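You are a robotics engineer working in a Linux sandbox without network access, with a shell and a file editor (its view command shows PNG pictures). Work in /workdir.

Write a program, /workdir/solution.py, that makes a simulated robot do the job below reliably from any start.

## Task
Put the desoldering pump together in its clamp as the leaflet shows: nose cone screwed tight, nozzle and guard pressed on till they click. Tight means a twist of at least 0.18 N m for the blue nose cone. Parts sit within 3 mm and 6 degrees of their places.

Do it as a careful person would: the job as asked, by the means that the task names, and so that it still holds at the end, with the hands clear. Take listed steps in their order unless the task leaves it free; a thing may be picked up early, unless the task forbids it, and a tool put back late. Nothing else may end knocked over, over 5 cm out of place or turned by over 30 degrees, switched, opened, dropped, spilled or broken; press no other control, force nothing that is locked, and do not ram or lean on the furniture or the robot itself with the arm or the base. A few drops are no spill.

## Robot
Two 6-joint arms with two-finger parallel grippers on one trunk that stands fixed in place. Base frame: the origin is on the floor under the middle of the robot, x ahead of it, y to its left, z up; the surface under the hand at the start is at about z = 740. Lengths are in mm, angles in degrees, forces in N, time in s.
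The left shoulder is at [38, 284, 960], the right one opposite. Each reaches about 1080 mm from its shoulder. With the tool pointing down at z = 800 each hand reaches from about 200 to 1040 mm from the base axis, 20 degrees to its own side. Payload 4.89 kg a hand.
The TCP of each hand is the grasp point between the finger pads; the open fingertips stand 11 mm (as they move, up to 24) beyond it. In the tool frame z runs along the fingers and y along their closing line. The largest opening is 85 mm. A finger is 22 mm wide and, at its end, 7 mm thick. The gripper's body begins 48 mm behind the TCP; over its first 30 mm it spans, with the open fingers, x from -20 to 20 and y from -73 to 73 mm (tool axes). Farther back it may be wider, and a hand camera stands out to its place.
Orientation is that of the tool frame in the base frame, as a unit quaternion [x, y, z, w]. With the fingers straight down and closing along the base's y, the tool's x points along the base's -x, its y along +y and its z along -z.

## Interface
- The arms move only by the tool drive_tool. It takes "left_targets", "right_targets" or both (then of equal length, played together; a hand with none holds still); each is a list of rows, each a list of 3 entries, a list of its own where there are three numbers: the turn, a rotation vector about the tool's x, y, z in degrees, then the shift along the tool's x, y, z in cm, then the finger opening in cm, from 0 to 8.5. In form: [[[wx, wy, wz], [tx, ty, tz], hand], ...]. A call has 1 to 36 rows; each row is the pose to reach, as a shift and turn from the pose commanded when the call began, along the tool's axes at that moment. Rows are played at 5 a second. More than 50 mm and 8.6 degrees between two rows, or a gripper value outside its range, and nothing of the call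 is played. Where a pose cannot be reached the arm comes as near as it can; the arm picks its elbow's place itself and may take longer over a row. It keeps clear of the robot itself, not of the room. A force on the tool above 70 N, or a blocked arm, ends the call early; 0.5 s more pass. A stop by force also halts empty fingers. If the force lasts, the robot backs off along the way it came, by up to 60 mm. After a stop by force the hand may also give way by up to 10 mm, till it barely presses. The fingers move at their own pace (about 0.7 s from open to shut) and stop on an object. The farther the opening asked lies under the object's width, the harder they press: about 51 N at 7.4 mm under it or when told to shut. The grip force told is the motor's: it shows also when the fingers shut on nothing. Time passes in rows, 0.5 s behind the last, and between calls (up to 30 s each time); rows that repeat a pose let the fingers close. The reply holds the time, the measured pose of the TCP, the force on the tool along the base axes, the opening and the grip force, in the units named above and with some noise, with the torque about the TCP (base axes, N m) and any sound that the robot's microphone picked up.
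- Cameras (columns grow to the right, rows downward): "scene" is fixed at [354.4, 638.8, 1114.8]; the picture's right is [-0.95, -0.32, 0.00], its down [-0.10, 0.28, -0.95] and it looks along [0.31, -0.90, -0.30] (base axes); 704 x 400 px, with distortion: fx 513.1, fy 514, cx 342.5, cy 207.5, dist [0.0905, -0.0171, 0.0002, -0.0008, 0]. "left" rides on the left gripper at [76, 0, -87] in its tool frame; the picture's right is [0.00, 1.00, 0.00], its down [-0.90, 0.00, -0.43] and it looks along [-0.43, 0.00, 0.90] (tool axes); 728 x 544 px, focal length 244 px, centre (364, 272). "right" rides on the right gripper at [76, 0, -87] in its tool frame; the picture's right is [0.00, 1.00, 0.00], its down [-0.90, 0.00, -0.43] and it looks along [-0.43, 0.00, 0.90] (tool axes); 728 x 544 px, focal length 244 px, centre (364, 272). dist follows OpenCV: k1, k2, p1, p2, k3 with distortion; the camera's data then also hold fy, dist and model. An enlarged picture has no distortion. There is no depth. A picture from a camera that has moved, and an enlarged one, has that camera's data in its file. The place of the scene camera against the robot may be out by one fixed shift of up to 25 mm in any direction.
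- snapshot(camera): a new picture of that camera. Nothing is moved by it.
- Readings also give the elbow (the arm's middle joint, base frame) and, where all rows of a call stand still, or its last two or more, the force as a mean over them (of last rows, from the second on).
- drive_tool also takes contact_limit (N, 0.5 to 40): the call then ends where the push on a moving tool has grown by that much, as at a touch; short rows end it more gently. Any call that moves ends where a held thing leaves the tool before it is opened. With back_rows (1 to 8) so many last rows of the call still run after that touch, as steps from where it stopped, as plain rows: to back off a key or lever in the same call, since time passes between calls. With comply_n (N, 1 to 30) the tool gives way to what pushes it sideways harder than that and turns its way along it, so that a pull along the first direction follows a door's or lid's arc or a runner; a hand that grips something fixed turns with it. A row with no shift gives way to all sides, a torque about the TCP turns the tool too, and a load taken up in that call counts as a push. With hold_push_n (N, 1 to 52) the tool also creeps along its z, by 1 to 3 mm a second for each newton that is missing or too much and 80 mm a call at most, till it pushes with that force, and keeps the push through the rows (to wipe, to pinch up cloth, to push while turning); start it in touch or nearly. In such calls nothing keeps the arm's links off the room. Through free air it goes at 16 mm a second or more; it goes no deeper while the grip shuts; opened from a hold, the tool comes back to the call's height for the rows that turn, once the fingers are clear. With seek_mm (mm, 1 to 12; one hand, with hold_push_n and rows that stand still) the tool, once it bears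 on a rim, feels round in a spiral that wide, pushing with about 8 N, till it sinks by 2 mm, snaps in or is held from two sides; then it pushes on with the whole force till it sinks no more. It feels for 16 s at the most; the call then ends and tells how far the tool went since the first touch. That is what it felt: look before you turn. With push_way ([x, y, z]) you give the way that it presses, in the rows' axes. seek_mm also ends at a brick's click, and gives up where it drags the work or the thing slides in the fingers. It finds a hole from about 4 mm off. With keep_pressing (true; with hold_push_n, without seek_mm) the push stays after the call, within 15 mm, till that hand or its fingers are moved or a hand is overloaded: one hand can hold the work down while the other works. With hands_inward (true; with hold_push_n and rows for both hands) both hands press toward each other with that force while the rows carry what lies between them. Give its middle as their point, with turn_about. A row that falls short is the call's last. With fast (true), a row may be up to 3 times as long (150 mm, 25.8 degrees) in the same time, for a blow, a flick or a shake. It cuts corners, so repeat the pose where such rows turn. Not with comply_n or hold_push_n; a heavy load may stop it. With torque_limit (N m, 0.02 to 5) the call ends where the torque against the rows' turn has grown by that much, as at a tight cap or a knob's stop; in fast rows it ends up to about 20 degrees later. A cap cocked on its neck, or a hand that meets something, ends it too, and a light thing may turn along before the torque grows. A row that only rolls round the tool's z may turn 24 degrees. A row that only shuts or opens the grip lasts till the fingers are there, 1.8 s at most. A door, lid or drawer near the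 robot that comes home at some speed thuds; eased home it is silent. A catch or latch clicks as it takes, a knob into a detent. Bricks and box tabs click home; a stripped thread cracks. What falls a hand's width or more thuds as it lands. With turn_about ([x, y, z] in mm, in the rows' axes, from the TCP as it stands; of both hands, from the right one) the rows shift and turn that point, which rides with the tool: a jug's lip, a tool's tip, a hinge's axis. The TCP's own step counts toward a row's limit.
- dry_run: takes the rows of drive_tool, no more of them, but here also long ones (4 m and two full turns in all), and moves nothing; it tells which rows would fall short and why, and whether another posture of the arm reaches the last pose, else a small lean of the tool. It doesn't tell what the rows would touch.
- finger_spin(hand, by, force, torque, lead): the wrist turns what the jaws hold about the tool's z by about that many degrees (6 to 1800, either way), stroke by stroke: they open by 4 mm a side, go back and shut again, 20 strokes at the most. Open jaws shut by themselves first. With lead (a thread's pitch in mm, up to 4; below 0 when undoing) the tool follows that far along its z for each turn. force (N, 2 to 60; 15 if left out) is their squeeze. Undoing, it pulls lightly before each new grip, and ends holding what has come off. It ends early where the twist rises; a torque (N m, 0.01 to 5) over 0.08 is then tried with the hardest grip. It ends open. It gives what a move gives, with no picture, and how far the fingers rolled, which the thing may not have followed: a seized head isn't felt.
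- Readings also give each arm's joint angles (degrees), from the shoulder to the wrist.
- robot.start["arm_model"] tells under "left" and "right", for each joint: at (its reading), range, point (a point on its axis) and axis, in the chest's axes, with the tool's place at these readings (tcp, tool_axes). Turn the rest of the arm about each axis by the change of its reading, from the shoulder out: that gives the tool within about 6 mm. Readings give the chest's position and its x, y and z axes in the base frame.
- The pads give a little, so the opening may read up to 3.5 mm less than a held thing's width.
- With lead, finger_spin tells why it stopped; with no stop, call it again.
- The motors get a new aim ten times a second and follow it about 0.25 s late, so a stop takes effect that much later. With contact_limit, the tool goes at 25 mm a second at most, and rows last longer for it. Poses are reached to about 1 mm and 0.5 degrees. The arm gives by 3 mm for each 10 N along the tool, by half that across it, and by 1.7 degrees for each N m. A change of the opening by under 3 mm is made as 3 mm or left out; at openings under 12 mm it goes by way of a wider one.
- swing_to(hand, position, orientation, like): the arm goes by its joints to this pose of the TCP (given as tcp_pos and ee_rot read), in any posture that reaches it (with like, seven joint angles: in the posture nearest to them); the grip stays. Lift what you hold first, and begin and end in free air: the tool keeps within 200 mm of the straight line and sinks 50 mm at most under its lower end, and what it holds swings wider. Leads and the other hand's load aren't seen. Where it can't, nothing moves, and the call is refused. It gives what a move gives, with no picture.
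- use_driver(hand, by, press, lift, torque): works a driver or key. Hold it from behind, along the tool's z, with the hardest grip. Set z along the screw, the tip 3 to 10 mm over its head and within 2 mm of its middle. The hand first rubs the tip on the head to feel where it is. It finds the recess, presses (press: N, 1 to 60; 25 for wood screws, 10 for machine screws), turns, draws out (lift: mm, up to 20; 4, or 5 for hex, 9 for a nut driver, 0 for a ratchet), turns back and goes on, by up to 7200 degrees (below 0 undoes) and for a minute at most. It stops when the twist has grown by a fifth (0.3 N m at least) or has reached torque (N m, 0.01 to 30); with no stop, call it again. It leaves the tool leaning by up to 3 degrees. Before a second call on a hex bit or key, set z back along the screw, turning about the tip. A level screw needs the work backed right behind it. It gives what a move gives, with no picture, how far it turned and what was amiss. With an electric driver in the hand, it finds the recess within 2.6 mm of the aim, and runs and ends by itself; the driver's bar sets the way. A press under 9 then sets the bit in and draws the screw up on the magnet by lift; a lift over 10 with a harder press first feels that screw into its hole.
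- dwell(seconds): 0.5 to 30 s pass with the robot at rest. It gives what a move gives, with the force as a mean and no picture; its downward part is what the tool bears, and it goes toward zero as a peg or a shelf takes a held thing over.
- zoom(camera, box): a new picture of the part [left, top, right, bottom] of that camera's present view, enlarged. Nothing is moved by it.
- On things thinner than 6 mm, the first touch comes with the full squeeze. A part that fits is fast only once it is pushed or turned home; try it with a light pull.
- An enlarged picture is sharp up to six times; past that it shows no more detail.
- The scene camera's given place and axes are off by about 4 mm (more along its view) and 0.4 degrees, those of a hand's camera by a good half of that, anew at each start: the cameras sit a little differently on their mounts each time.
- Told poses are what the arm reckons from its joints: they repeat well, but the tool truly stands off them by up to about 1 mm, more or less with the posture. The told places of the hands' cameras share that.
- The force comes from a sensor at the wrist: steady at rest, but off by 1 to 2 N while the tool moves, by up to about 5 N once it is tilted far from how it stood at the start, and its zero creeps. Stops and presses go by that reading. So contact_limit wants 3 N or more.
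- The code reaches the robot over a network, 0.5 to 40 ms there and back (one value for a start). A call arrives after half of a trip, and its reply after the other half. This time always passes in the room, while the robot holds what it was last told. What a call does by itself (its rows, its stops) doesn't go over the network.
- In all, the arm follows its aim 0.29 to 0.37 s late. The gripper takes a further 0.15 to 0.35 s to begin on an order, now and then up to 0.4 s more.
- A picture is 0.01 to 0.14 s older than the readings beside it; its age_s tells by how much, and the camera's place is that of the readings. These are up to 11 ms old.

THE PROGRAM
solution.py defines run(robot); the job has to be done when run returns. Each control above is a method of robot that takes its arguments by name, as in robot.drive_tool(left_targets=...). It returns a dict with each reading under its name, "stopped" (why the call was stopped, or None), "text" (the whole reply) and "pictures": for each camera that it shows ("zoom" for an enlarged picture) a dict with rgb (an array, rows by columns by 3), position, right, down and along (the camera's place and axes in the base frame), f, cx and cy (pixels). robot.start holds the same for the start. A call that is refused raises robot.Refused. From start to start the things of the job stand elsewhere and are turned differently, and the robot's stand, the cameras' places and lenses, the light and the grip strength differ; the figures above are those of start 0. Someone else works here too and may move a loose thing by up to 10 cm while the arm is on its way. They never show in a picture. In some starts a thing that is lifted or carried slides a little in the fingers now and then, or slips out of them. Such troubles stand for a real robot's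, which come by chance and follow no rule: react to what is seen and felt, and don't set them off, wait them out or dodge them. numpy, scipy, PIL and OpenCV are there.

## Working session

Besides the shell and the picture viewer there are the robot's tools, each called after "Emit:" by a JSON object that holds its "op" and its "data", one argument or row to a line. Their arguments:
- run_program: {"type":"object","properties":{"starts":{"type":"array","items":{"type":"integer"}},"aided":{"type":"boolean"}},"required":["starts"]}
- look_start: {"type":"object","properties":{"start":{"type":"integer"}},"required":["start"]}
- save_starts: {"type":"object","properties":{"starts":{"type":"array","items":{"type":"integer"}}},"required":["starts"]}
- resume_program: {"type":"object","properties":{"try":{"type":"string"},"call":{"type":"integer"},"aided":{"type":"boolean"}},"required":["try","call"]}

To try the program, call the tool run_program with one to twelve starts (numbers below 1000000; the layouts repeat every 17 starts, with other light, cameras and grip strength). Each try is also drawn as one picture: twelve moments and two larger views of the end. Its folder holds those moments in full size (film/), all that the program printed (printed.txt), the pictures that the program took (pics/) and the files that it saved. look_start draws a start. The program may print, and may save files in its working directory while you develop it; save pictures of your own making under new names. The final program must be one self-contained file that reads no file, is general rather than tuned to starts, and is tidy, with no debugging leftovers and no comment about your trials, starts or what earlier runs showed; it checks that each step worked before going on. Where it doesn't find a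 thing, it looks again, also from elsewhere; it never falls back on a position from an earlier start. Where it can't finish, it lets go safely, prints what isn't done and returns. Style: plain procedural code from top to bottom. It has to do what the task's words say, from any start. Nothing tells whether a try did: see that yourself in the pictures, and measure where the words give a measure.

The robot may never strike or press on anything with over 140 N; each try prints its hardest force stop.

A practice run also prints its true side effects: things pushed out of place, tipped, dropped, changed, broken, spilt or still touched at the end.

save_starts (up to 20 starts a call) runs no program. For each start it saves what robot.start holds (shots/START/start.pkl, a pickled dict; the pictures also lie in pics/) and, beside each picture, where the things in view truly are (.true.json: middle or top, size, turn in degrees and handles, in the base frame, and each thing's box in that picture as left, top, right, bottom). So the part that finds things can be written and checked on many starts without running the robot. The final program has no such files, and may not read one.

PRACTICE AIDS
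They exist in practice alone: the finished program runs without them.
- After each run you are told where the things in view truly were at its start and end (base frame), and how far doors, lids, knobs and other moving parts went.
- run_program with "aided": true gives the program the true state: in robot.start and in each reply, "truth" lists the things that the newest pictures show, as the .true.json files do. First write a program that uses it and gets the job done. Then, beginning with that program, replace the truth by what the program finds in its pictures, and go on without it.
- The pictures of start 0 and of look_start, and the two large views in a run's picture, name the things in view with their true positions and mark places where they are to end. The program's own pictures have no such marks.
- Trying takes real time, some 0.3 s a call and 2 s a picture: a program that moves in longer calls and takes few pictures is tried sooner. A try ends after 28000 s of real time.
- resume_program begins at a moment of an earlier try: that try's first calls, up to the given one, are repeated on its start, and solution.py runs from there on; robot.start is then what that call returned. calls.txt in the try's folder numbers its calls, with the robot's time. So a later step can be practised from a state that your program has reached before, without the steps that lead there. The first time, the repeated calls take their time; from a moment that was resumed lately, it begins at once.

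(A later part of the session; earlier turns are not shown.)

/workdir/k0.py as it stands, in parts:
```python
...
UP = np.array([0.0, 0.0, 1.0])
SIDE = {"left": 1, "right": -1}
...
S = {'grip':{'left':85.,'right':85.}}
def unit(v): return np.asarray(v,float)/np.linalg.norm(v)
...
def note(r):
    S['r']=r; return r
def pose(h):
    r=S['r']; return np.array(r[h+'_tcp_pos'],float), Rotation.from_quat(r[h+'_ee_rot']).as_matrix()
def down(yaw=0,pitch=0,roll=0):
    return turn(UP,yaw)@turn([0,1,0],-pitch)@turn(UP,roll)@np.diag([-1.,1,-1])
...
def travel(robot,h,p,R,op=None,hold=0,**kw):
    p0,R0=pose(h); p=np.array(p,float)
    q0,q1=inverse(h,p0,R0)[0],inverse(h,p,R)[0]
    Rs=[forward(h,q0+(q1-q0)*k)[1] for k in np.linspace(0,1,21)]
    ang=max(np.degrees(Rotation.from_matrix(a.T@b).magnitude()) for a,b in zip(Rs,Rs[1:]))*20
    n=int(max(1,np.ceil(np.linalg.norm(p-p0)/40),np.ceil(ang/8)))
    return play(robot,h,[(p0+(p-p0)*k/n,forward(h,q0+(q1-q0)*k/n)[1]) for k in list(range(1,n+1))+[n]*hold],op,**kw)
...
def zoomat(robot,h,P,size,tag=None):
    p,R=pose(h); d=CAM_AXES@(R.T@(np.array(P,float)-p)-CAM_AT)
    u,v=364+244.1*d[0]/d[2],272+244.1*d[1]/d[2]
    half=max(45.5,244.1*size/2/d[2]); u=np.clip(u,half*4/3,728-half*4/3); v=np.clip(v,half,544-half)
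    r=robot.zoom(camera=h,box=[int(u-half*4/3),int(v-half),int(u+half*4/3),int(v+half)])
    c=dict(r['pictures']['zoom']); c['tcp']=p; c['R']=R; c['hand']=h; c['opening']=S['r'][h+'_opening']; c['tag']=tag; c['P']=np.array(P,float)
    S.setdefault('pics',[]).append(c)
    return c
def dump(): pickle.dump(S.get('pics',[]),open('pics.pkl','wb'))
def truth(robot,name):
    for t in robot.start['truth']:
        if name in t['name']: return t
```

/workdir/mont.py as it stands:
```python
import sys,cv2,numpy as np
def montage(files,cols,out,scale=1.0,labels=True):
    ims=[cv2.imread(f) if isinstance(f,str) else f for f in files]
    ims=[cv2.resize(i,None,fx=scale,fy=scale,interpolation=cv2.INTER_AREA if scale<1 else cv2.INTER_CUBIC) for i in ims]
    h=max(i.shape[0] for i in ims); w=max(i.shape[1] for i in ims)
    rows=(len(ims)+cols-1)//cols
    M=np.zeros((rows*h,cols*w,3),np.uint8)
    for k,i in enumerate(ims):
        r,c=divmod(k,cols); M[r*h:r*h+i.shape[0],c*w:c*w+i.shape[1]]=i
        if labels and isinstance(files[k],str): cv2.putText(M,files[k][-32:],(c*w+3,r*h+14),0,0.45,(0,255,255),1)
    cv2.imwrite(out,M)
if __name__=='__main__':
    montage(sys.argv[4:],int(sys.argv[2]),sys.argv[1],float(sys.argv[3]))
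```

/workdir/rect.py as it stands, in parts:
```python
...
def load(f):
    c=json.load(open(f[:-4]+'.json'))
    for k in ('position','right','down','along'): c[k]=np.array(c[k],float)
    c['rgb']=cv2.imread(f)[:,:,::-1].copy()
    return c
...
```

```bash
cd /workdir; cat > v0.py <<'E'
from scipy.optimize import least_squares
from scipy import ndimage
def frame(axis):
    x=unit(np.cross(axis,[0.3,0.9,0.1] if abs(axis[1])<0.8 else [1,0,0.1]))
    return np.column_stack([x,np.cross(axis,x),axis])
def project(view,P):
    d=(P-view['at'])@view['axes'].T
    return view['c']+view['f']*d[...,:2]/np.maximum(d[...,2:],1.0)
def solid(profile):
    prof=np.array(profile,float); lo=prof[:,1].min()-1
    grid=np.zeros((int((prof[:,1].max()+1-lo)*10)+1,int(prof[:,0].max()*10)+12),np.uint8)
    cv2.fillPoly(grid,[np.round((prof-[0,lo])*10).astype(np.int32)],1)
    step=np.roll(prof,-1,0)-prof
    normal=np.column_stack([step[:,1],-step[:,0]])/np.linalg.norm(step,axis=1)[:,None]
    return {'profile':prof,'grid':grid,'lo':lo,'normal':normal,'span':np.hypot(2*prof[:,0].max(),np.ptp(prof[:,1]))}
def inside(shape,P):
    g=shape['grid']
    r=np.minimum(np.hypot(P[...,0],P[...,1])*10+0.5,g.shape[1]-1).astype(int)
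    z=np.clip((P[...,2]-shape['lo'])*10+0.5,0,g.shape[0]-1).astype(int)
    return g[z,r]>0
def edges(shape,eye,spacing=1.0):
    prof,nor=shape['profile'],shape['normal']; out=[]
    for i,(r,z) in enumerate(prof):
        if r>0:
            a=np.linspace(0,2*np.pi,max(12,int(2*np.pi*r/spacing)),endpoint=False)
            ring=np.column_stack([np.cos(a),np.sin(a),0*a]); P=r*ring+z*UP
            n0,n1=[ring*n[0]+UP*n[1] for n in (nor[i-1],nor[i])]
            f0,f1=[((eye-P)*n).sum(1)>0 for n in (n0,n1)]
            bend=nor[i-1][0]*nor[i][1]-nor[i-1][1]*nor[i][0]
            keep=((f0^f1)&(bend>0))|(f0&f1&(abs(bend)>0.6))
            out.append(np.column_stack([P,np.cross(UP,ring),n0+n1,f0^f1,0*a+i])[keep])
        (r1,z1),(nr,nz)=prof[(i+1)%len(prof)],nor[i]
        if nr>0.05:
            c=(r-nz*(eye[2]-z)/nr)/max(np.hypot(eye[0],eye[1]),1e-6)
            count=int(np.hypot(r1-r,z1-z)/spacing)
            if abs(c)<1 and count:
                for sign in (-1,1):
                    a=np.arctan2(eye[1],eye[0])+sign*np.arccos(c); ring=np.array([np.cos(a),np.sin(a),0])
                    A,B=r*ring+z*UP,r1*ring+z1*UP; t=(np.arange(count)[:,None]+0.5)/count
                    out.append(np.column_stack([A+t*(B-A),np.tile(np.r_[unit(B-A),ring*nr+UP*nz,1,i+0.5],(count,1))]))
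    E=np.vstack(out); P,T,N=E[:,:3],E[:,3:6],E[:,6:9]/np.linalg.norm(E[:,6:9],axis=1)[:,None]
    ray=eye-P; ray/=np.linalg.norm(ray,axis=1)[:,None]
    t=np.geomspace(0.5,shape['span'],40)[:,None,None]
    seen=~inside(shape,P+0.25*N+t*ray).any(0)
    outer=(E[:,9]>0)&~inside(shape,P+0.25*N-t*ray).any(0)
    return P[seen],T[seen],N[seen],outer[seen],E[seen,10]
def make_view(c,fix=np.zeros(6)):
    v=dict(c); axes=np.array([c['right'],c['down'],c['along']]); u,_,w=np.linalg.svd(axes)
    v['told']=(np.array(c['position'],float),u@w); v['c']=np.array([c['cx'],c['cy']],float)-0.5
    v['img']=cv2.GaussianBlur(np.sqrt(c['rgb'].astype(np.float32)+4)*16,(0,0),1.2)
    return refix(v,fix)
def refix(v,fix):
    at,axes=v['told']; v['at']=at+fix[:3]@axes; v['axes']=Rotation.from_rotvec(np.radians(fix[3:])).as_matrix()@axes
    return v
def sample(img,uv):
    return cv2.remap(img,uv[...,0].astype(np.float32),uv[...,1].astype(np.float32),cv2.INTER_LINEAR,borderMode=cv2.BORDER_REPLICATE)
def match(view,shape,origin,R,reach,use=None):
    P,T,N,outer,idx=edges(shape,R.T@(view['at']-origin))
    if use is not None:
        k=use(P,outer,idx); P,T,N,outer,idx=P[k],T[k],N[k],outer[k],idx[k]
    W=origin+P@R.T; uv=project(view,W); t=project(view,W+0.1*T@R.T)-uv; t/=np.linalg.norm(t,axis=1)[:,None]+1e-9
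    n=t[:,::-1]*[1,-1]; n*=np.sign(((project(view,W+0.1*N@R.T)-uv)*n).sum(1)+1e-12)[:,None]
    scale=view['f']/np.linalg.norm(origin-view['at']); L=max(3,int(2*reach*scale))
    s=np.arange(-L-1,L+2)
    prof=sum(sample(view['img'],uv[:,None]+s[None,:,None]*n[:,None]+k*t[:,None]) for k in (-2,0,2))/3
    g=np.linalg.norm(prof[:,2:]-prof[:,:-2],axis=2); s=s[1:-1]
    peak=(g[:,1:-1]>=g[:,2:])&(g[:,1:-1]>g[:,:-2])
    score=np.sqrt(g[:,1:-1])*peak*np.exp(-0.5*(s[1:-1]/max(reach*scale,1.5))**2)
    j=score.argmax(1)+1; i=np.arange(len(j)); a,b,c=g[i,j-1],g[i,j],g[i,j+1]
    off=s[j]+np.clip(0.5*(a-c)/np.minimum(a-2*b+c,-1e-6),-1,1)
    h,w=view['img'].shape[:2]
    weight=np.clip((b-3)/10,0,1)*(score.max(1)>0)*((uv>4)&(uv<[w-5,h-5])).all(1)
    return {'P':P,'n':n,'uv':uv+off[:,None]*n,'w':weight,'scale':scale,'idx':idx,'off':off/scale,'outer':outer}
def draw(view,ms,name=None):
    im=view['rgb'][:,:,::-1].copy()
    for m in ms:
        for uv,w,o,n in zip(m['uv'],m['w'],m['off'],m['n']):
            q=uv-o*m['scale']*n
            cv2.circle(im,(int(round(q[0])),int(round(q[1]))),1,(255,255,255),-1)
            if w>0: cv2.circle(im,(int(round(uv[0])),int(round(uv[1]))),1,(0,255,0) if abs(o)<0.2 else (0,0,255),-1)
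    return im
E
cat > cal.py <<'E'
exec(open('k0.py').read()); exec(open('v0.py').read())
import sys
from mont import montage
pics=pickle.load(open(sys.argv[1],'rb'))
prof=np.array([(0,-60),(15,-60),(15,-17),(18.2,-17),(18.2,-12),(14.0,-12),(14.0,0),(12.7,0),(12.7,-55),(0,-55)],float)
use=lambda P,o,i:np.isin(i,[3,3.5,4,6,7])
for h in ('left','right'):
    vs=[make_view(c) for c in pics if c['hand']==h]
    sh=solid(prof); B=vs[0]['P'].copy(); x=np.zeros(14)
    for reach in (3,3,2,2,1.5,1,1,0.6,0.4,0.3,0.3):
        pr=prof.copy(); pr[[3,4],0]+=x[9]; pr[[5,6],0]+=x[10]; pr[[7,8],0]+=x[11]; pr[[4,5],1]+=x[12]; pr[[2,3],1]+=x[13]; sh=solid(pr); x0=x.copy()
        ms=[match(refix(v,x[:6]),sh,B+x[6:9],np.eye(3),reach,use) for v in vs]
        def res(x):
            o=[]; d=x-x0
            for v,m in zip(vs,ms):
                P=m['P'].copy(); rad=P*[1,1,0]/np.hypot(P[:,0],P[:,1])[:,None]; i=m['idx']
                P+=rad*(np.isin(i,[3,3.5,4])*d[9]+(i==6)*d[10]+(i==7)*d[11])[:,None]+UP*((i==4)*d[12]+(i==3)*d[13])[:,None]
                o.append(m['w']*((project(refix(v,x[:6]),B+x[6:9]+P)-m['uv'])*m['n']).sum(1)/m['scale'])
            return np.concatenate(o+[x[9:]*(100 if reach>0.7 else 0.01)])
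        x=least_squares(res,x,loss='cauchy',f_scale=reach/3).x
    print(h,'fix',x[:6],'B',B+x[6:9],'shape',x[9:])
    ms=[]
    for v in vs:
        refix(v,x[:6]); o=B+x[6:9]
        for reach in (0.6,0.4,0.3):
            m=match(v,sh,o,np.eye(3),reach,use)
            o=least_squares(lambda o:m['w']*((project(v,o+m['P'])-m['uv'])*m['n']).sum(1)/m['scale'],o,loss='cauchy',f_scale=0.1).x
        ms.append(m); print('   ',v['tcp']-B, v['R'][:,2], 'dev',o-B-x[6:9],'cam',v['axes']@(o-B-x[6:9]),'mount',v['R'].T@(v['told'][0]-v['tcp']))
    montage([draw(v,[m]) for v,m in zip(vs,ms)][:12],4,f'v/{h}.png',0.65)
E
ls runs/005_start4; python3 cal.py runs/005_start4/pics.pkl
```

```text
calls.txt
film
film.png
pics
pics.pkl
printed.txt
solution.py
left fix [ 0.09 -1.01  2.86 -0.05  0.08  0.13] B [633.76 -99.06 887.16] shape [-0.21 -0.49  0.81 -0.85 -1.83]
    [  0.6  -0.3 119.4] [-0.  0. -1.] dev [-0.63  0.24  1.69] cam [-0.12  0.13 -1.81] mount [ 75.42   0.48 -86.85]
    [  0.1   0.1 120.4] [ 0.  0. -1.] dev [-0.06 -0.18  1.46] cam [-0.04  0.46 -1.4 ] mount [ 74.91   0.66 -86.99]
    [ -0.2   0.2 119.9] [-0. -0. -1.] dev [0.12 0.41 1.22] cam [-0.11  0.15 -1.28] mount [ 75.53   0.66 -86.93]
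    [-0.1  0.5 50.4] [-0. -0. -1.] dev [-0.14  0.12  0.52] cam [ 0.03  0.06 -0.55] mount [ 75.07   0.66 -86.8 ]
    [-0.2  0.1 50.2] [ 0.  0. -1.] dev [-0.01  0.02  0.42] cam [ 0.02  0.19 -0.37] mount [ 75.48   0.6  -86.81]
    [-0.1 -0.6 49.5] [ 0. -0. -1.] dev [0.11 0.18 0.27] cam [ 0.01 -0.08 -0.34] mount [ 75.2    0.9  -86.67]
    [-24.1  14.6  88.9] [ 0.61 -0.36 -0.7 ] dev [ 0.79 -0.65 -0.75] cam [-0.16 -0.37  1.2 ] mount [ 75.29   0.36 -86.59]
    [-32.5  18.4  73. ] [ 0.81 -0.47 -0.34] dev [-0.27  0.07 -0.  ] cam [-0.08  0.02 -0.27] mount [ 75.25   0.61 -86.58]
    [-25.9  -6.2  91.1] [ 0.62  0.17 -0.76] dev [ 0.75  0.24 -0.77] cam [ 0.04 -0.37  1.04] mount [ 75.11   0.43 -86.6 ]
    [-5.5 24.3 91.1] [ 0.17 -0.62 -0.77] dev [-0.09 -0.54 -0.38] cam [-0.23 -0.14  0.62] mount [ 75.35   0.6  -86.56]
    [-24.6  14.7  87.6] [ 0.61 -0.36 -0.71] dev [ 0.32 -0.47 -0.07] cam [-0.3  -0.4   0.27] mount [ 75.49   0.47 -86.74]
    [-24.6  14.4  88.1] [ 0.62 -0.35 -0.71] dev [0.11 0.07 0.59] cam [ 0.46  0.06 -0.39] mount [ 75.37   0.79 -86.94]
    [59.4 -0.7 49.7] [-0.   -0.01 -1.  ] dev [-0.33 -0.17  1.36] cam [-0.19  0.28 -1.37] mount [ 75.25   0.98 -86.91]
    [-59.7  -0.8  49.8] [-0.  0. -1.] dev [ 0.09 -0.   -0.37] cam [-0.   -0.08  0.37] mount [ 75.4    0.92 -87.1 ]
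    [-0.1 60.5 50.6] [-0. -0. -1.] dev [-0.35  0.07  0.34] cam [ 0.07 -0.17 -0.46] mount [ 75.27   0.55 -86.65]
    [ -0.1 -60.   49.7] [-0.  0. -1.] dev [ 0.01 -0.01  0.11] cam [-0.01  0.06 -0.1 ] mount [ 75.2    0.42 -86.8 ]
    [ 60.1   0.  120.6] [ 0. -0. -1.] dev [-0.19 -0.01  1.86] cam [-0.02  0.62 -1.76] mount [ 75.53   0.78 -86.65]
right fix [ 4.76  1.33  0.44 -0.12 -0.05  0.3 ] B [633.39 -99.16 887.02] shape [-0.28 -1.07  0.23  0.03 -0.14]
    [  0.    0.2 120. ] [ 0.  0. -1.] dev [-0.05  0.11 -0.01] cam [0.12 0.   0.02] mount [ 76.12  -0.32 -85.2 ]
    [  0.   -0.5 120.1] [-0.  0. -1.] dev [-0.15 -0.09  0.11] cam [ 0.18  0.04 -0.1 ] mount [ 75.85  -0.49 -85.43]
    [  0.2   0.2 120. ] [ 0.  0. -1.] dev [-0.12  0.05  0.42] cam [-0.07  0.09 -0.43] mount [ 76.23  -0.46 -85.28]
    [ 0.1  0.2 50.1] [ 0.  0. -1.] dev [ 0.04  0.11 -0.11] cam [0.08 0.03 0.13] mount [ 76.04  -0.52 -85.39]
    [-0.1 -0.2 50. ] [ 0. -0. -1.] dev [ 0.09  0.05 -0.05] cam [-0.1  -0.02  0.04] mount [ 76.32  -0.62 -85.26]
    [-0.3 -0.1 49.9] [-0.01 -0.   -1.  ] dev [-0.01  0.24  0.2 ] cam [ 0.11 -0.11 -0.27] mount [ 76.16  -0.7  -85.49]
    [-24.4 -14.3  88. ] [ 0.62  0.35 -0.7 ] dev [ 0.12 -0.12 -0.27] cam [-0.16 -0.24  0.14] mount [ 76.28  -0.92 -85.4 ]
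    [-32.7 -18.8  73.7] [ 0.81  0.47 -0.34] dev [ 0.12  0.12 -0.  ] cam [ 0.04 -0.01  0.16] mount [ 76.13  -0.72 -85.66]
    [ -7.4 -24.6  91.2] [ 0.17  0.62 -0.77] dev [ 0.31  0.36 -0.27] cam [-0.2  -0.06  0.5 ] mount [ 76.07  -0.98 -85.24]
    [-24.1   6.8  90.2] [ 0.62 -0.17 -0.77] dev [ 0.13 -0.12 -0.2 ] cam [-0.08 -0.11  0.22] mount [ 76.04  -0.63 -85.58]
    [-24.3 -14.6  88.4] [ 0.61  0.35 -0.71] dev [ 0.16  0.13 -0.28] cam [ 0.05 -0.11  0.32] mount [ 76.03  -0.55 -85.4 ]
    [-24.4 -14.3  88.4] [ 0.61  0.36 -0.71] dev [ 0.09 -0.13 -0.13] cam [-0.08  0.1   0.16] mount [ 76.11  -0.6  -85.25]
    [59.9  0.3 49.3] [-0.01 -0.01 -1.  ] dev [-0.07  0.24  0.23] cam [ 0.24  0.03 -0.24] mount [ 76.41  -0.62 -85.14]
    [-60.4  -0.2  50.1] [ 0.    0.01 -1.  ] dev [ 0.17 -0.07 -0.27] cam [-0.07  0.04  0.32] mount [ 76.    -0.69 -85.3 ]
    [-0.7 60.4 49.6] [-0. -0. -1.] dev [-0.08 -0.01  0.21] cam [-0.01  0.01 -0.22] mount [ 75.88  -0.79 -85.65]
    [  0.8 -60.3  50. ] [-0.  0. -1.] dev [ 0.08  0.07 -0.1 ] cam [0.07 0.03 0.12] mount [ 76.27  -0.25 -85.55]
    [ 59.1  -0.1 120.6] [ 0.01  0.   -1.  ] dev [-0.02  0.15  0.93] cam [ 0.16  0.39 -0.85] mount [ 76.09  -0.41 -85.56]
```

View /workdir/v/left.png

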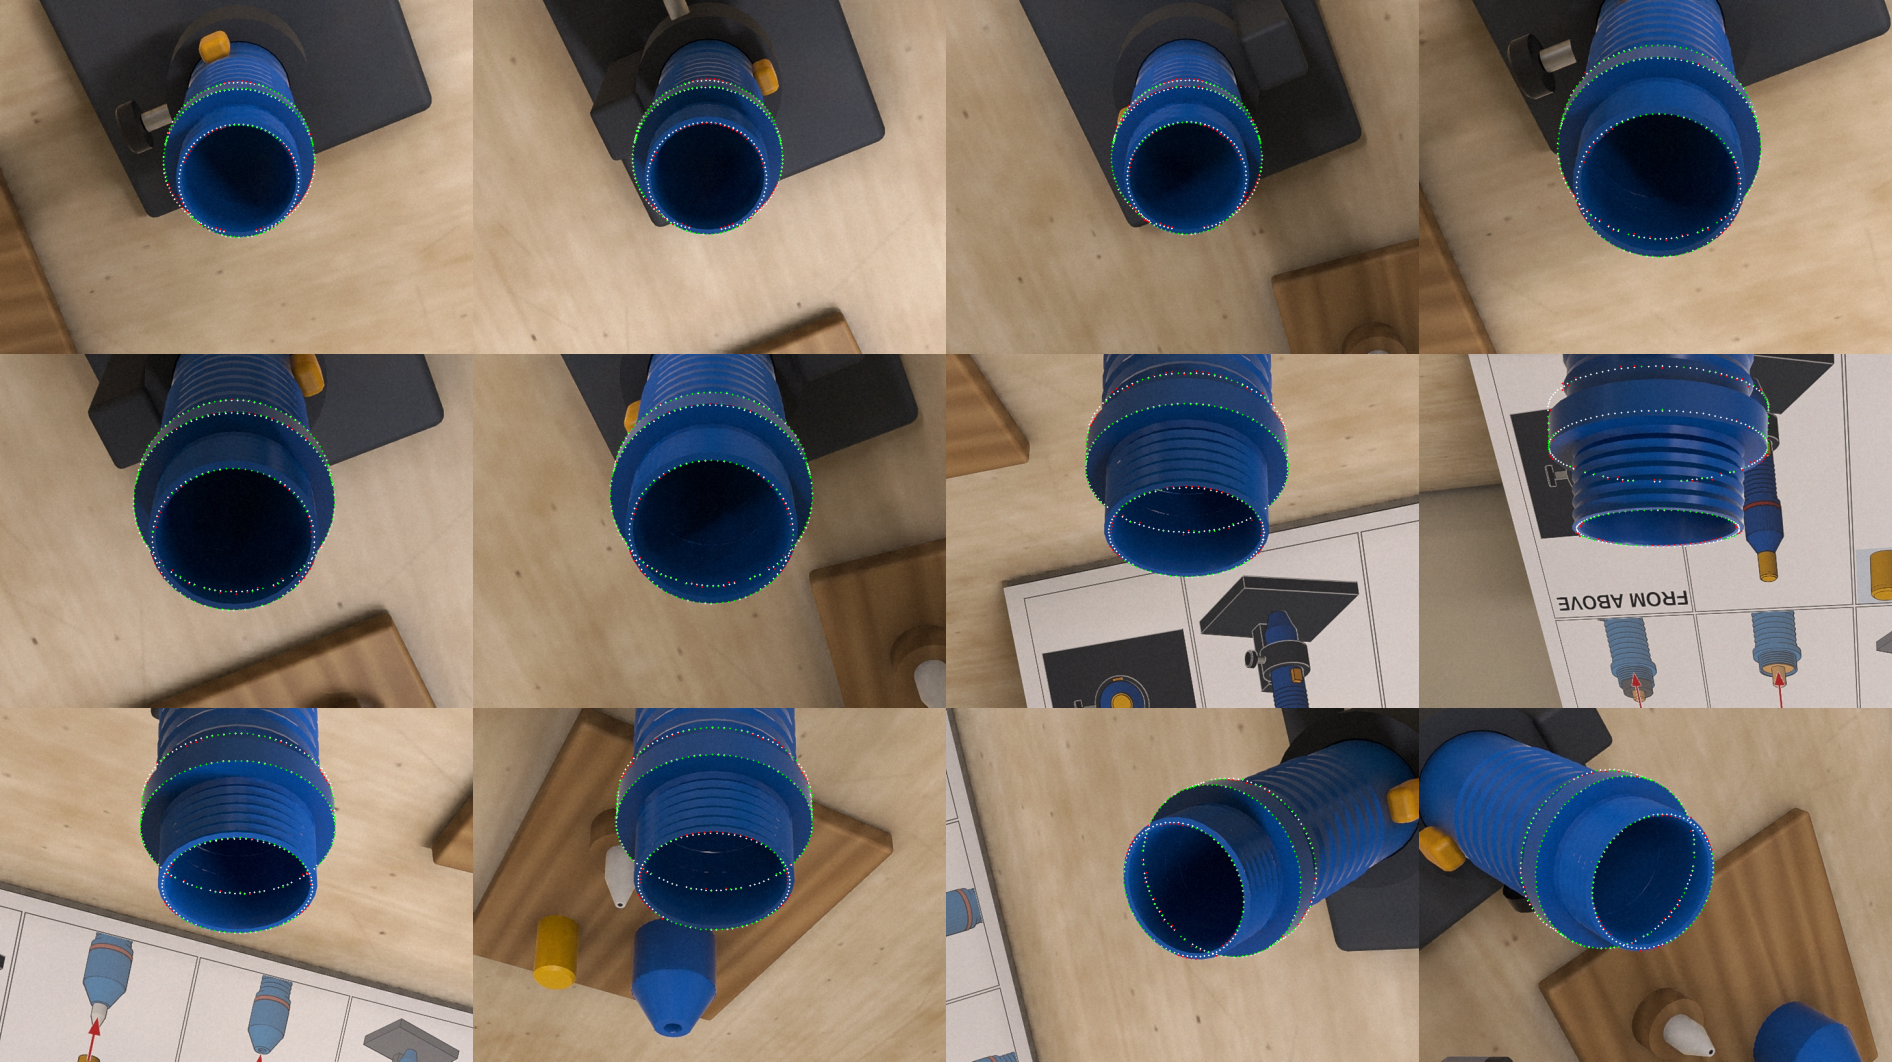

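```bash
cd /workdir; python3 - <<'E'
exec(open('k0.py').read())
from mont import montage
pics=pickle.load(open('runs/005_start4/pics.pkl','rb'))
ims=[]
for i in (3,7,17+3,17+6):
    im=pics[i]['rgb'][60:460,140:590,::-1].astype(float)
    ims.append(np.clip(255*(im/200)**0.6,0,255).astype(np.uint8))
montage(ims,2,'v/a.png',1.7)
E
```

```text
(no output)
```

View /workdir/v/a.png

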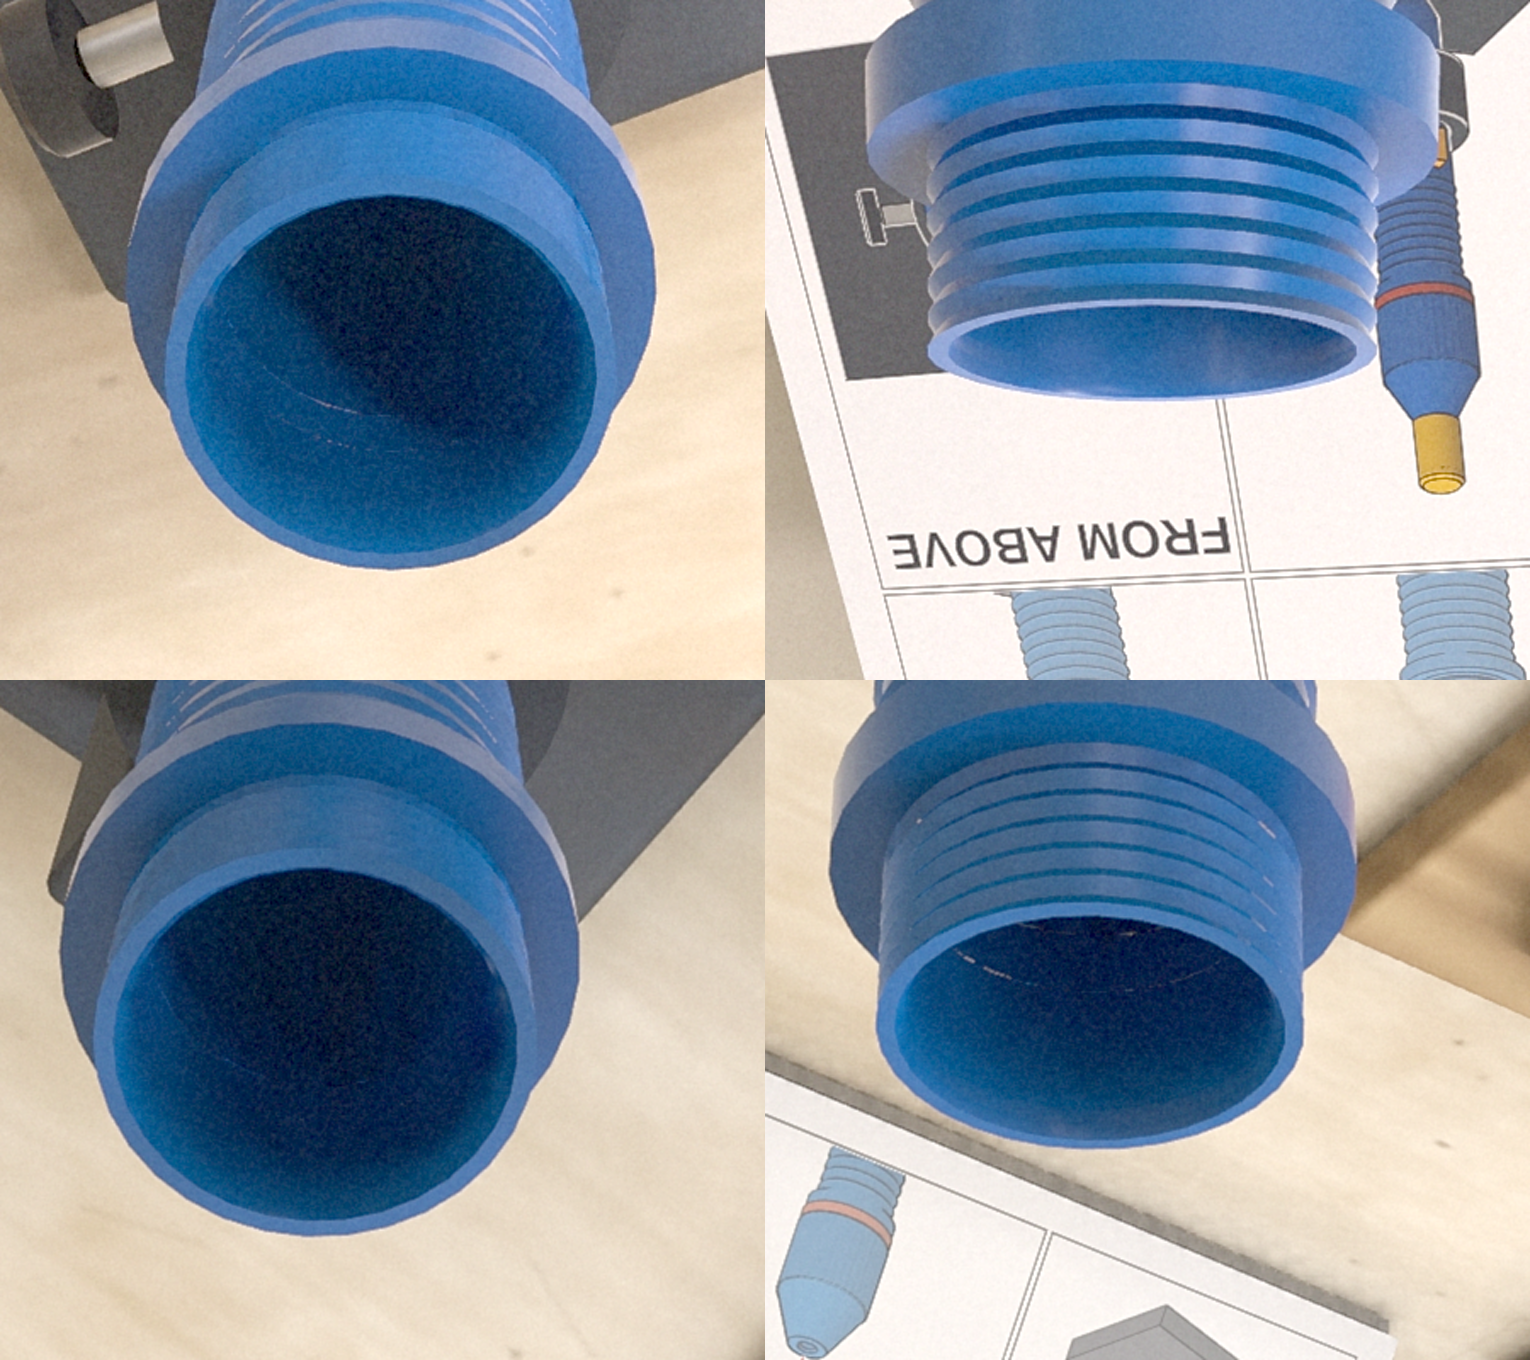

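```bash
cd /workdir; python3 - <<'E'
s=open('cal.py').read()
s=s.replace("(18.2,-17),(18.2,-12),(14.0,-12),(14.0,0),(12.7,0),(12.7,-55)","(18.0,-17),(18.0,-12),(14.1,-12),(14.1,0),(12.9,0),(12.9,-55)")
s=s.replace("use=lambda P,o,i:np.isin(i,[3,3.5,4,6,7])","use=lambda P,o,i:np.isin(i,[3,3.5,4,6,7])&(o|((reach<0.5)&(i!=6)))")
s=s.replace("100 if reach>0.7","100 if reach>0.5").replace("0.6,0.4,0.3,0.3)","0.6,0.4,0.3,0.3,0.25,0.25)").replace("for reach in (0.6,0.4,0.3):","for reach in (0.4,0.3,0.25):").replace(",'mount',v['R'].T@(v['told'][0]-v['tcp'])","")
open('cal.py','w').write(s)
E
python3 cal.py runs/005_start4/pics.pkl
```

```text
left fix [ 0.01 -1.47  2.63  0.23  0.05  0.1 ] B [633.61 -99.06 887.02] shape [-0.05  0.14  0.08  0.05 -0.03]
    [  0.6  -0.3 119.4] [-0.  0. -1.] dev [ 0.09 -0.04  0.1 ] cam [ 0.01  0.13 -0.05]
    [  0.1   0.1 120.4] [ 0.  0. -1.] dev [0.36 0.37 0.02] cam [-0.12  0.46  0.2 ]
    [ -0.2   0.2 119.9] [-0. -0. -1.] dev [0.02 0.06 0.19] cam [-0.01  0.02 -0.2 ]
    [-0.1  0.5 50.4] [-0. -0. -1.] dev [0.04 0.18 0.08] cam [ 0.17 -0.02 -0.1 ]
    [-0.2  0.1 50.2] [ 0.  0. -1.] dev [ 0.09 -0.07  0.12] cam [-0.11  0.04 -0.11]
    [-0.1 -0.6 49.5] [ 0. -0. -1.] dev [ 0.32  0.28 -0.06] cam [ 0.14 -0.38 -0.12]
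    [-24.1  14.6  88.9] [ 0.61 -0.36 -0.7 ] dev [ 0.07 -0.1  -0.12] cam [-0.05 -0.08  0.14]
    [-32.5  18.4  73. ] [ 0.81 -0.47 -0.34] dev [-0.04  0.03  0.11] cam [ 0.01  0.12 -0.03]
    [-25.9  -6.2  91.1] [ 0.62  0.17 -0.76] dev [ 0.18  0.1  -0.24] cam [ 0.05 -0.14  0.28]
    [-5.5 24.3 91.1] [ 0.17 -0.62 -0.77] dev [-0.08  0.11  0.02] cam [-0.05 -0.03 -0.12]
    [-24.6  14.7  87.6] [ 0.61 -0.36 -0.71] dev [ 0.2  -0.06 -0.31] cam [ 0.08 -0.11  0.35]
    [-24.6  14.4  88.1] [ 0.62 -0.35 -0.71] dev [-0.15  0.09  0.3 ] cam [ 0.08  0.14 -0.31]
    [59.4 -0.7 49.7] [-0.   -0.01 -1.  ] dev [-0.1   0.46  0.08] cam [ 0.46 -0.06 -0.12]
    [-59.7  -0.8  49.8] [-0.  0. -1.] dev [-0.13 -0.01  0.21] cam [-0.01 -0.02 -0.24]
    [-0.1 60.5 50.6] [-0. -0. -1.] dev [-0.19  0.21  0.12] cam [ 0.21 -0.12 -0.19]
    [ -0.1 -60.   49.7] [-0.  0. -1.] dev [ 0.17 -0.13 -0.03] cam [-0.13  0.14  0.1 ]
    [ 60.1   0.  120.6] [ 0. -0. -1.] dev [-0.08  0.04 -0.02] cam [ 0.04 -0.08 -0.01]
right fix [ 4.78  1.32  0.45 -0.11 -0.05  0.29] B [633.39 -99.17 887.01] shape [-0.09  0.1   0.04  0.04 -0.12]
    [  0.    0.2 120. ] [ 0.  0. -1.] dev [-0.1   0.11  0.09] cam [ 0.14  0.01 -0.09]
    [  0.   -0.5 120.1] [-0.  0. -1.] dev [-0.12 -0.17  0.4 ] cam [ 0.19  0.1  -0.4 ]
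    [  0.2   0.2 120. ] [ 0.  0. -1.] dev [-0.12  0.07  0.43] cam [-0.06  0.07 -0.45]
    [ 0.1  0.2 50.1] [ 0.  0. -1.] dev [ 0.02  0.12 -0.09] cam [0.1  0.03 0.12]
    [-0.1 -0.2 50. ] [ 0. -0. -1.] dev [ 0.08  0.03 -0.04] cam [-0.09 -0.03  0.03]
    [-0.3 -0.1 49.9] [-0.01 -0.   -1.  ] dev [-0.01  0.25  0.17] cam [ 0.12 -0.13 -0.25]
    [-24.4 -14.3  88. ] [ 0.62  0.35 -0.7 ] dev [ 0.09 -0.11 -0.24] cam [-0.14 -0.22  0.11]
    [-32.7 -18.8  73.7] [ 0.81  0.47 -0.34] dev [0.07 0.13 0.01] cam [ 0.07 -0.    0.12]
    [ -7.4 -24.6  91.2] [ 0.17  0.62 -0.77] dev [ 0.28  0.36 -0.24] cam [-0.18 -0.04  0.49]
    [-24.1   6.8  90.2] [ 0.62 -0.17 -0.77] dev [ 0.05 -0.07 -0.1 ] cam [-0.06 -0.07  0.11]
    [-24.3 -14.6  88.4] [ 0.61  0.35 -0.71] dev [ 0.11  0.1  -0.22] cam [ 0.05 -0.08  0.25]
    [-24.4 -14.3  88.4] [ 0.61  0.36 -0.71] dev [ 0.09 -0.12 -0.11] cam [-0.07  0.1   0.14]
    [59.9  0.3 49.3] [-0.01 -0.01 -1.  ] dev [-0.07  0.26  0.19] cam [ 0.26  0.02 -0.2 ]
    [-60.4  -0.2  50.1] [ 0.    0.01 -1.  ] dev [ 0.13 -0.07 -0.23] cam [-0.07  0.02  0.27]
    [-0.7 60.4 49.6] [-0. -0. -1.] dev [-0.09  0.02  0.21] cam [ 0.02  0.   -0.23]
    [  0.8 -60.3  50. ] [-0.  0. -1.] dev [ 0.07  0.07 -0.07] cam [0.07 0.04 0.1 ]
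    [ 59.1  -0.1 120.6] [ 0.01  0.   -1.  ] dev [-0.01  0.18  0.92] cam [ 0.18  0.4  -0.83]
```

```bash
cd /workdir; cat k0.py > solution.py; cat >> solution.py <<'E'
def run(robot):
    note(robot.start)
    B=np.array(truth(robot,'barrel')['centre'][:2]+[887.])
    for h,names in (('left',['spring','orange','seal','gasket']),('right',['cone','white','guard'])):
        home=pose(h); s=-SIDE[h]
        travel(robot,h,[700,-170*s,1060],down(),hold=1)
        zoomat(robot,h,[740,-170*s,750],5000,'survey0'); zoomat(robot,h,[740,-170*s,750],330,'survey'); zoomat(robot,h,[740,50*s,750],330,'survey')
        for yaw,pitch,roll,d in ((0,0,0,120),(0,0,90,50),(0,0,-90,50),(0,0,0,50),(0,45,0,90),(0,45,90,90),(0,45,-90,90)):
            R=down(yaw+30*s,pitch,roll)
            travel(robot,h,B+[0,0,30]-(d-30)*R[:,2],R,hold=1,verbose=False); zoomat(robot,h,B,60,'cal')
        travel(robot,h,B+[0,0,100],down(),verbose=False)
        for n in names:
            P=np.array(truth(robot,n)['centre'],float)
            z=900 if n=='spring' else 880
            if n==names[0]: travel(robot,h,[P[0],P[1],987],down(),verbose=False)
            for R,d in ((down(0),0),(down(60*s),0),(down(-40*s),0),(down(0,30),-70)):
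                travel(robot,h,[P[0]+d,P[1],z],R,hold=1,verbose=False); zoomat(robot,h,P,110 if n=='spring' else 60,n)
        travel(robot,h,[P[0],P[1],987],down(),verbose=False)
        travel(robot,h,home[0],home[1])
    S['pics'][0]['truth']=robot.start['truth']
    dump()
E
```

```text
(no output)
```

Emit:
{"op": "run_program", "data": {
  "starts": [4,25,26,29],
  "aided": true
}}

```text
start 4: the program crashed; ended at 2 s after 2 calls; force stops 0; side effects: none; picture: runs/006_start4/film.png
truly, at the start (base frame, mm): clamped pump barrel middle [633.0, -99.0, 813.0], turned -97.0 degrees; long steel spring middle [745.0, 129.0, 796.0], turned -94.0 degrees; orange piston middle [740.0, 59.0, 775.0], turned -94.0 degrees; black piston seal middle [683.0, 133.0, 762.0], turned -94.0 degrees; red fibre gasket middle [678.0, 64.0, 760.0], turned -94.0 degrees; blue nose cone middle [672.0, -312.0, 772.0], turned 81.0 degrees; white nozzle middle [638.0, -247.0, 769.0], turned -104.0 degrees; yellow nozzle guard middle [621.0, -315.0, 763.0], turned -104.0 degrees; nozzle rest middle [660.0, -288.0, 751.0], turned -104.0 degrees; piston rest middle [713.0, 96.0, 755.0], turned -94.0 degrees
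truly, at the end (base frame, mm): clamped pump barrel middle [633.0, -99.0, 813.0], turned -97.0 degrees; long steel spring middle [745.0, 129.0, 796.0], turned -94.0 degrees; orange piston middle [740.0, 59.0, 775.0], turned -94.0 degrees; black piston seal middle [683.0, 133.0, 762.0], turned -94.0 degrees; red fibre gasket middle [678.0, 64.0, 760.0], turned -94.0 degrees; blue nose cone middle [672.0, -312.0, 772.0], turned 81.0 degrees; white nozzle middle [638.0, -247.0, 769.0], turned -104.0 degrees; yellow nozzle guard middle [621.0, -315.0, 763.0], turned -104.0 degrees; piston rest middle [713.0, 96.0, 755.0], turned -94.0 degrees; nozzle rest middle [660.0, -288.0, 751.0], turned -104.0 degrees; blue work t-shirt middle [875.0, 288.0, 783.0], its own corners (two of the hem, then the upper outer ends) [[979.0, 201.0, 742.0], [882.0, 289.0, 741.0], [929.0, 412.0, 741.0], [864.0, 177.0, 741.0]], the middle of its top edge [766.0, 342.0, 743.0], 14% lying open; desoldering pump leaflet middle [942.0, -114.0, 873.0], turned -100.0 degrees
   1.5 left [ 700.  170. 1060.] -> [700.1, 169.6, 1059.9] F [0.0, -0.6, -0.2] T [0.06, -0.04, -0.01] op 85.1 0.1 None {}
Traceback (most recent call last):
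  File "solution.py", line 80, in run
    zoomat(robot,h,[740,-170*s,750],5000,'survey0'); zoomat(robot,h,[740,-170*s,750],330,'survey'); zoomat(robot,h,[740,50*s,750],330,'survey')
    ~~~~~~^^^^^^^^^^^^^^^^^^^^^^^^^^^^^^^^^^^^^^^^^
  File "solution.py", line 66, in zoomat
    r=robot.zoom(camera=h,box=[int(u-half*4/3),int(v-half),int(u+half*4/3),int(v+half)])
Refused: -3257 is not a number from 0 to 728

start 25: the program crashed; ended at 2 s after 2 calls; force stops 0; side effects: none; picture: runs/006_start25/film.png
truly, at the start (base frame, mm): clamped pump barrel middle [676.0, -88.0, 813.0], turned -95.0 degrees; long steel spring middle [746.0, 153.0, 796.0], turned -86.0 degrees; orange piston middle [722.0, 147.0, 762.0], turned 28.0 degrees; black piston seal middle [684.0, 148.0, 762.0], turned -86.0 degrees; red fibre gasket middle [689.0, 78.0, 760.0], turned -86.0 degrees; blue nose cone middle [718.0, -283.0, 772.0], turned -32.0 degrees; white nozzle middle [694.0, -240.0, 769.0], turned -133.0 degrees; yellow nozzle guard middle [646.0, -290.0, 763.0], turned -133.0 degrees; piston rest middle [719.0, 115.0, 755.0], turned -86.0 degrees; nozzle rest middle [693.0, -287.0, 751.0], turned -133.0 degrees
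truly, at the end (base frame, mm): clamped pump barrel middle [676.0, -88.0, 813.0], turned -95.0 degrees; long steel spring middle [746.0, 153.0, 796.0], turned -86.0 degrees; orange piston middle [722.0, 147.0, 762.0], turned 28.0 degrees; black piston seal middle [684.0, 148.0, 762.0], turned -86.0 degrees; red fibre gasket middle [689.0, 78.0, 760.0], turned -86.0 degrees; blue nose cone middle [718.0, -283.0, 772.0], turned -32.0 degrees; white nozzle middle [694.0, -240.0, 769.0], turned -133.0 degrees; yellow nozzle guard middle [646.0, -290.0, 763.0], turned -133.0 degrees; piston rest middle [719.0, 115.0, 755.0], turned -86.0 degrees; blue work t-shirt middle [870.0, 327.0, 783.0], its own corners (two of the hem, then the upper outer ends) [[981.0, 247.0, 742.0], [877.0, 328.0, 741.0], [914.0, 454.0, 741.0], [868.0, 215.0, 741.0]], the middle of its top edge [757.0, 371.0, 743.0], 14% lying open; nozzle rest middle [693.0, -287.0, 751.0], turned -133.0 degrees; desoldering pump leaflet middle [963.0, -48.0, 873.0], turned -91.0 degrees
   1.7 left [ 700.  170. 1060.] -> [699.9, 170.6, 1059.7] F [-0.1, 0.0, 0.3] T [-0.01, -0.02, 0.0] op 85.3 0.1 None {}
Traceback (most recent call last):
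  File "solution.py", line 80, in run
    zoomat(robot,h,[740,-170*s,750],5000,'survey0'); zoomat(robot,h,[740,-170*s,750],330,'survey'); zoomat(robot,h,[740,50*s,750],330,'survey')
    ~~~~~~^^^^^^^^^^^^^^^^^^^^^^^^^^^^^^^^^^^^^^^^^
  File "solution.py", line 66, in zoomat
    r=robot.zoom(camera=h,box=[int(u-half*4/3),int(v-half),int(u+half*4/3),int(v+half)])
Refused: -3260 is not a number from 0 to 728

start 26: the program crashed; ended at 3 s after 2 calls; force stops 0; side effects: none; picture: runs/006_start26/film.png
truly, at the start (base frame, mm): clamped pump barrel middle [626.0, 98.0, 813.0], turned -147.0 degrees; long steel spring middle [649.0, 333.0, 796.0], turned -84.0 degrees; orange piston middle [694.0, 187.0, 752.0], turned -160.0 degrees; black piston seal middle [587.0, 326.0, 762.0], turned -84.0 degrees; red fibre gasket middle [595.0, 256.0, 760.0], turned -84.0 degrees; blue nose cone middle [679.0, -108.0, 772.0], turned 110.0 degrees; white nozzle middle [667.0, -57.0, 756.0], turned 13.0 degrees; yellow nozzle guard middle [672.0, -19.0, 759.0], turned -164.0 degrees; blue work t-shirt middle [722.0, 535.0, 783.0], its own corners (two of the hem, then the upper outer ends) [[847.0, 482.0, 742.0], [728.0, 538.0, 741.0], [737.0, 669.0, 741.0], [744.0, 425.0, 741.0]], the middle of its top edge [602.0, 554.0, 743.0], 14% lying open; nozzle rest middle [679.0, -62.0, 751.0], turned -83.0 degrees; piston rest middle [623.0, 295.0, 755.0], turned -84.0 degrees
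truly, at the end (base frame, mm): clamped pump barrel middle [626.0, 98.0, 813.0], turned -147.0 degrees; long steel spring middle [649.0, 333.0, 796.0], turned -84.0 degrees; orange piston middle [694.0, 187.0, 752.0], turned -160.0 degrees; black piston seal middle [587.0, 326.0, 762.0], turned -84.0 degrees; red fibre gasket middle [595.0, 256.0, 760.0], turned -84.0 degrees; blue nose cone middle [679.0, -108.0, 772.0], turned 110.0 degrees; white nozzle middle [667.0, -57.0, 756.0], turned 13.0 degrees; yellow nozzle guard middle [672.0, -19.0, 759.0], turned -164.0 degrees; desoldering pump leaflet middle [891.0, 130.0, 873.0], turned -83.0 degrees; piston rest middle [623.0, 295.0, 755.0], turned -84.0 degrees; nozzle rest middle [679.0, -62.0, 751.0], turned -83.0 degrees
   2.5 left [ 700.  170. 1060.] -> [700.4, 169.5, 1059.5] F [0.1, 0.4, 0.0] T [-0.06, 0.03, 0.0] op 85.3 0.0 None {}
Traceback (most recent call last):
  File "solution.py", line 80, in run
    zoomat(robot,h,[740,-170*s,750],5000,'survey0'); zoomat(robot,h,[740,-170*s,750],330,'survey'); zoomat(robot,h,[740,50*s,750],330,'survey')
    ~~~~~~^^^^^^^^^^^^^^^^^^^^^^^^^^^^^^^^^^^^^^^^^
  File "solution.py", line 66, in zoomat
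    r=robot.zoom(camera=h,box=[int(u-half*4/3),int(v-half),int(u+half*4/3),int(v+half)])
Refused: -3264 is not a number from 0 to 728

start 29: the program crashed; ended at 2 s after 2 calls; force stops 0; side effects: none; picture: runs/006_start29/film.png
truly, at the start (base frame, mm): clamped pump barrel middle [641.0, -72.0, 813.0], turned -155.0 degrees; long steel spring middle [743.0, 152.0, 796.0], turned -101.0 degrees; orange piston middle [730.0, 84.0, 775.0], turned -101.0 degrees; black piston seal middle [682.0, 164.0, 762.0], turned -101.0 degrees; red fibre gasket middle [669.0, 95.0, 760.0], turned -101.0 degrees; blue nose cone middle [656.0, -238.0, 772.0], turned 10.0 degrees; white nozzle middle [612.0, -235.0, 756.0], turned 49.0 degrees; yellow nozzle guard middle [661.0, -287.0, 759.0], turned 124.0 degrees; nozzle rest middle [629.0, -246.0, 751.0], turned -94.0 degrees; piston rest middle [707.0, 124.0, 755.0], turned -101.0 degrees; desoldering pump leaflet middle [910.0, -106.0, 873.0], turned -113.0 degrees
truly, at the end (base frame, mm): clamped pump barrel middle [641.0, -72.0, 813.0], turned -155.0 degrees; long steel spring middle [743.0, 152.0, 796.0], turned -101.0 degrees; orange piston middle [730.0, 84.0, 775.0], turned -101.0 degrees; black piston seal middle [682.0, 164.0, 762.0], turned -101.0 degrees; red fibre gasket middle [669.0, 95.0, 760.0], turned -101.0 degrees; blue nose cone middle [656.0, -238.0, 772.0], turned 10.0 degrees; white nozzle middle [612.0, -235.0, 756.0], turned 49.0 degrees; yellow nozzle guard middle [661.0, -287.0, 759.0], turned 124.0 degrees; piston rest middle [707.0, 124.0, 755.0], turned -101.0 degrees; nozzle rest middle [629.0, -246.0, 751.0], turned -94.0 degrees; blue work t-shirt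 middle [865.0, 311.0, 783.0], its own corners (two of the hem, then the upper outer ends) [[970.0, 224.0, 742.0], [872.0, 312.0, 741.0], [918.0, 435.0, 741.0], [855.0, 199.0, 741.0]], the middle of its top edge [756.0, 363.0, 743.0], 14% lying open; desoldering pump leaflet middle [910.0, -106.0, 873.0], turned -113.0 degrees
   1.9 left [ 700.  170. 1060.] -> [700.2, 169.7, 1059.8] F [0.3, 0.0, -0.4] T [-0.01, 0.06, 0.0] op 85.1 0.1 None {}
Traceback (most recent call last):
  File "solution.py", line 80, in run
    zoomat(robot,h,[740,-170*s,750],5000,'survey0'); zoomat(robot,h,[740,-170*s,750],330,'survey'); zoomat(robot,h,[740,50*s,750],330,'survey')
    ~~~~~~^^^^^^^^^^^^^^^^^^^^^^^^^^^^^^^^^^^^^^^^^
  File "solution.py", line 66, in zoomat
    r=robot.zoom(camera=h,box=[int(u-half*4/3),int(v-half),int(u+half*4/3),int(v+half)])
Refused: -3260 is not a number from 0 to 728
```

```bash
cd /workdir; sed -i 's|half=max(45.5,244.1\*size/2/d\[2\]);|half=min(272,max(45.5,244.1*size/2/d[2]));|' k0.py solution.py
```

```text
(no output)
```

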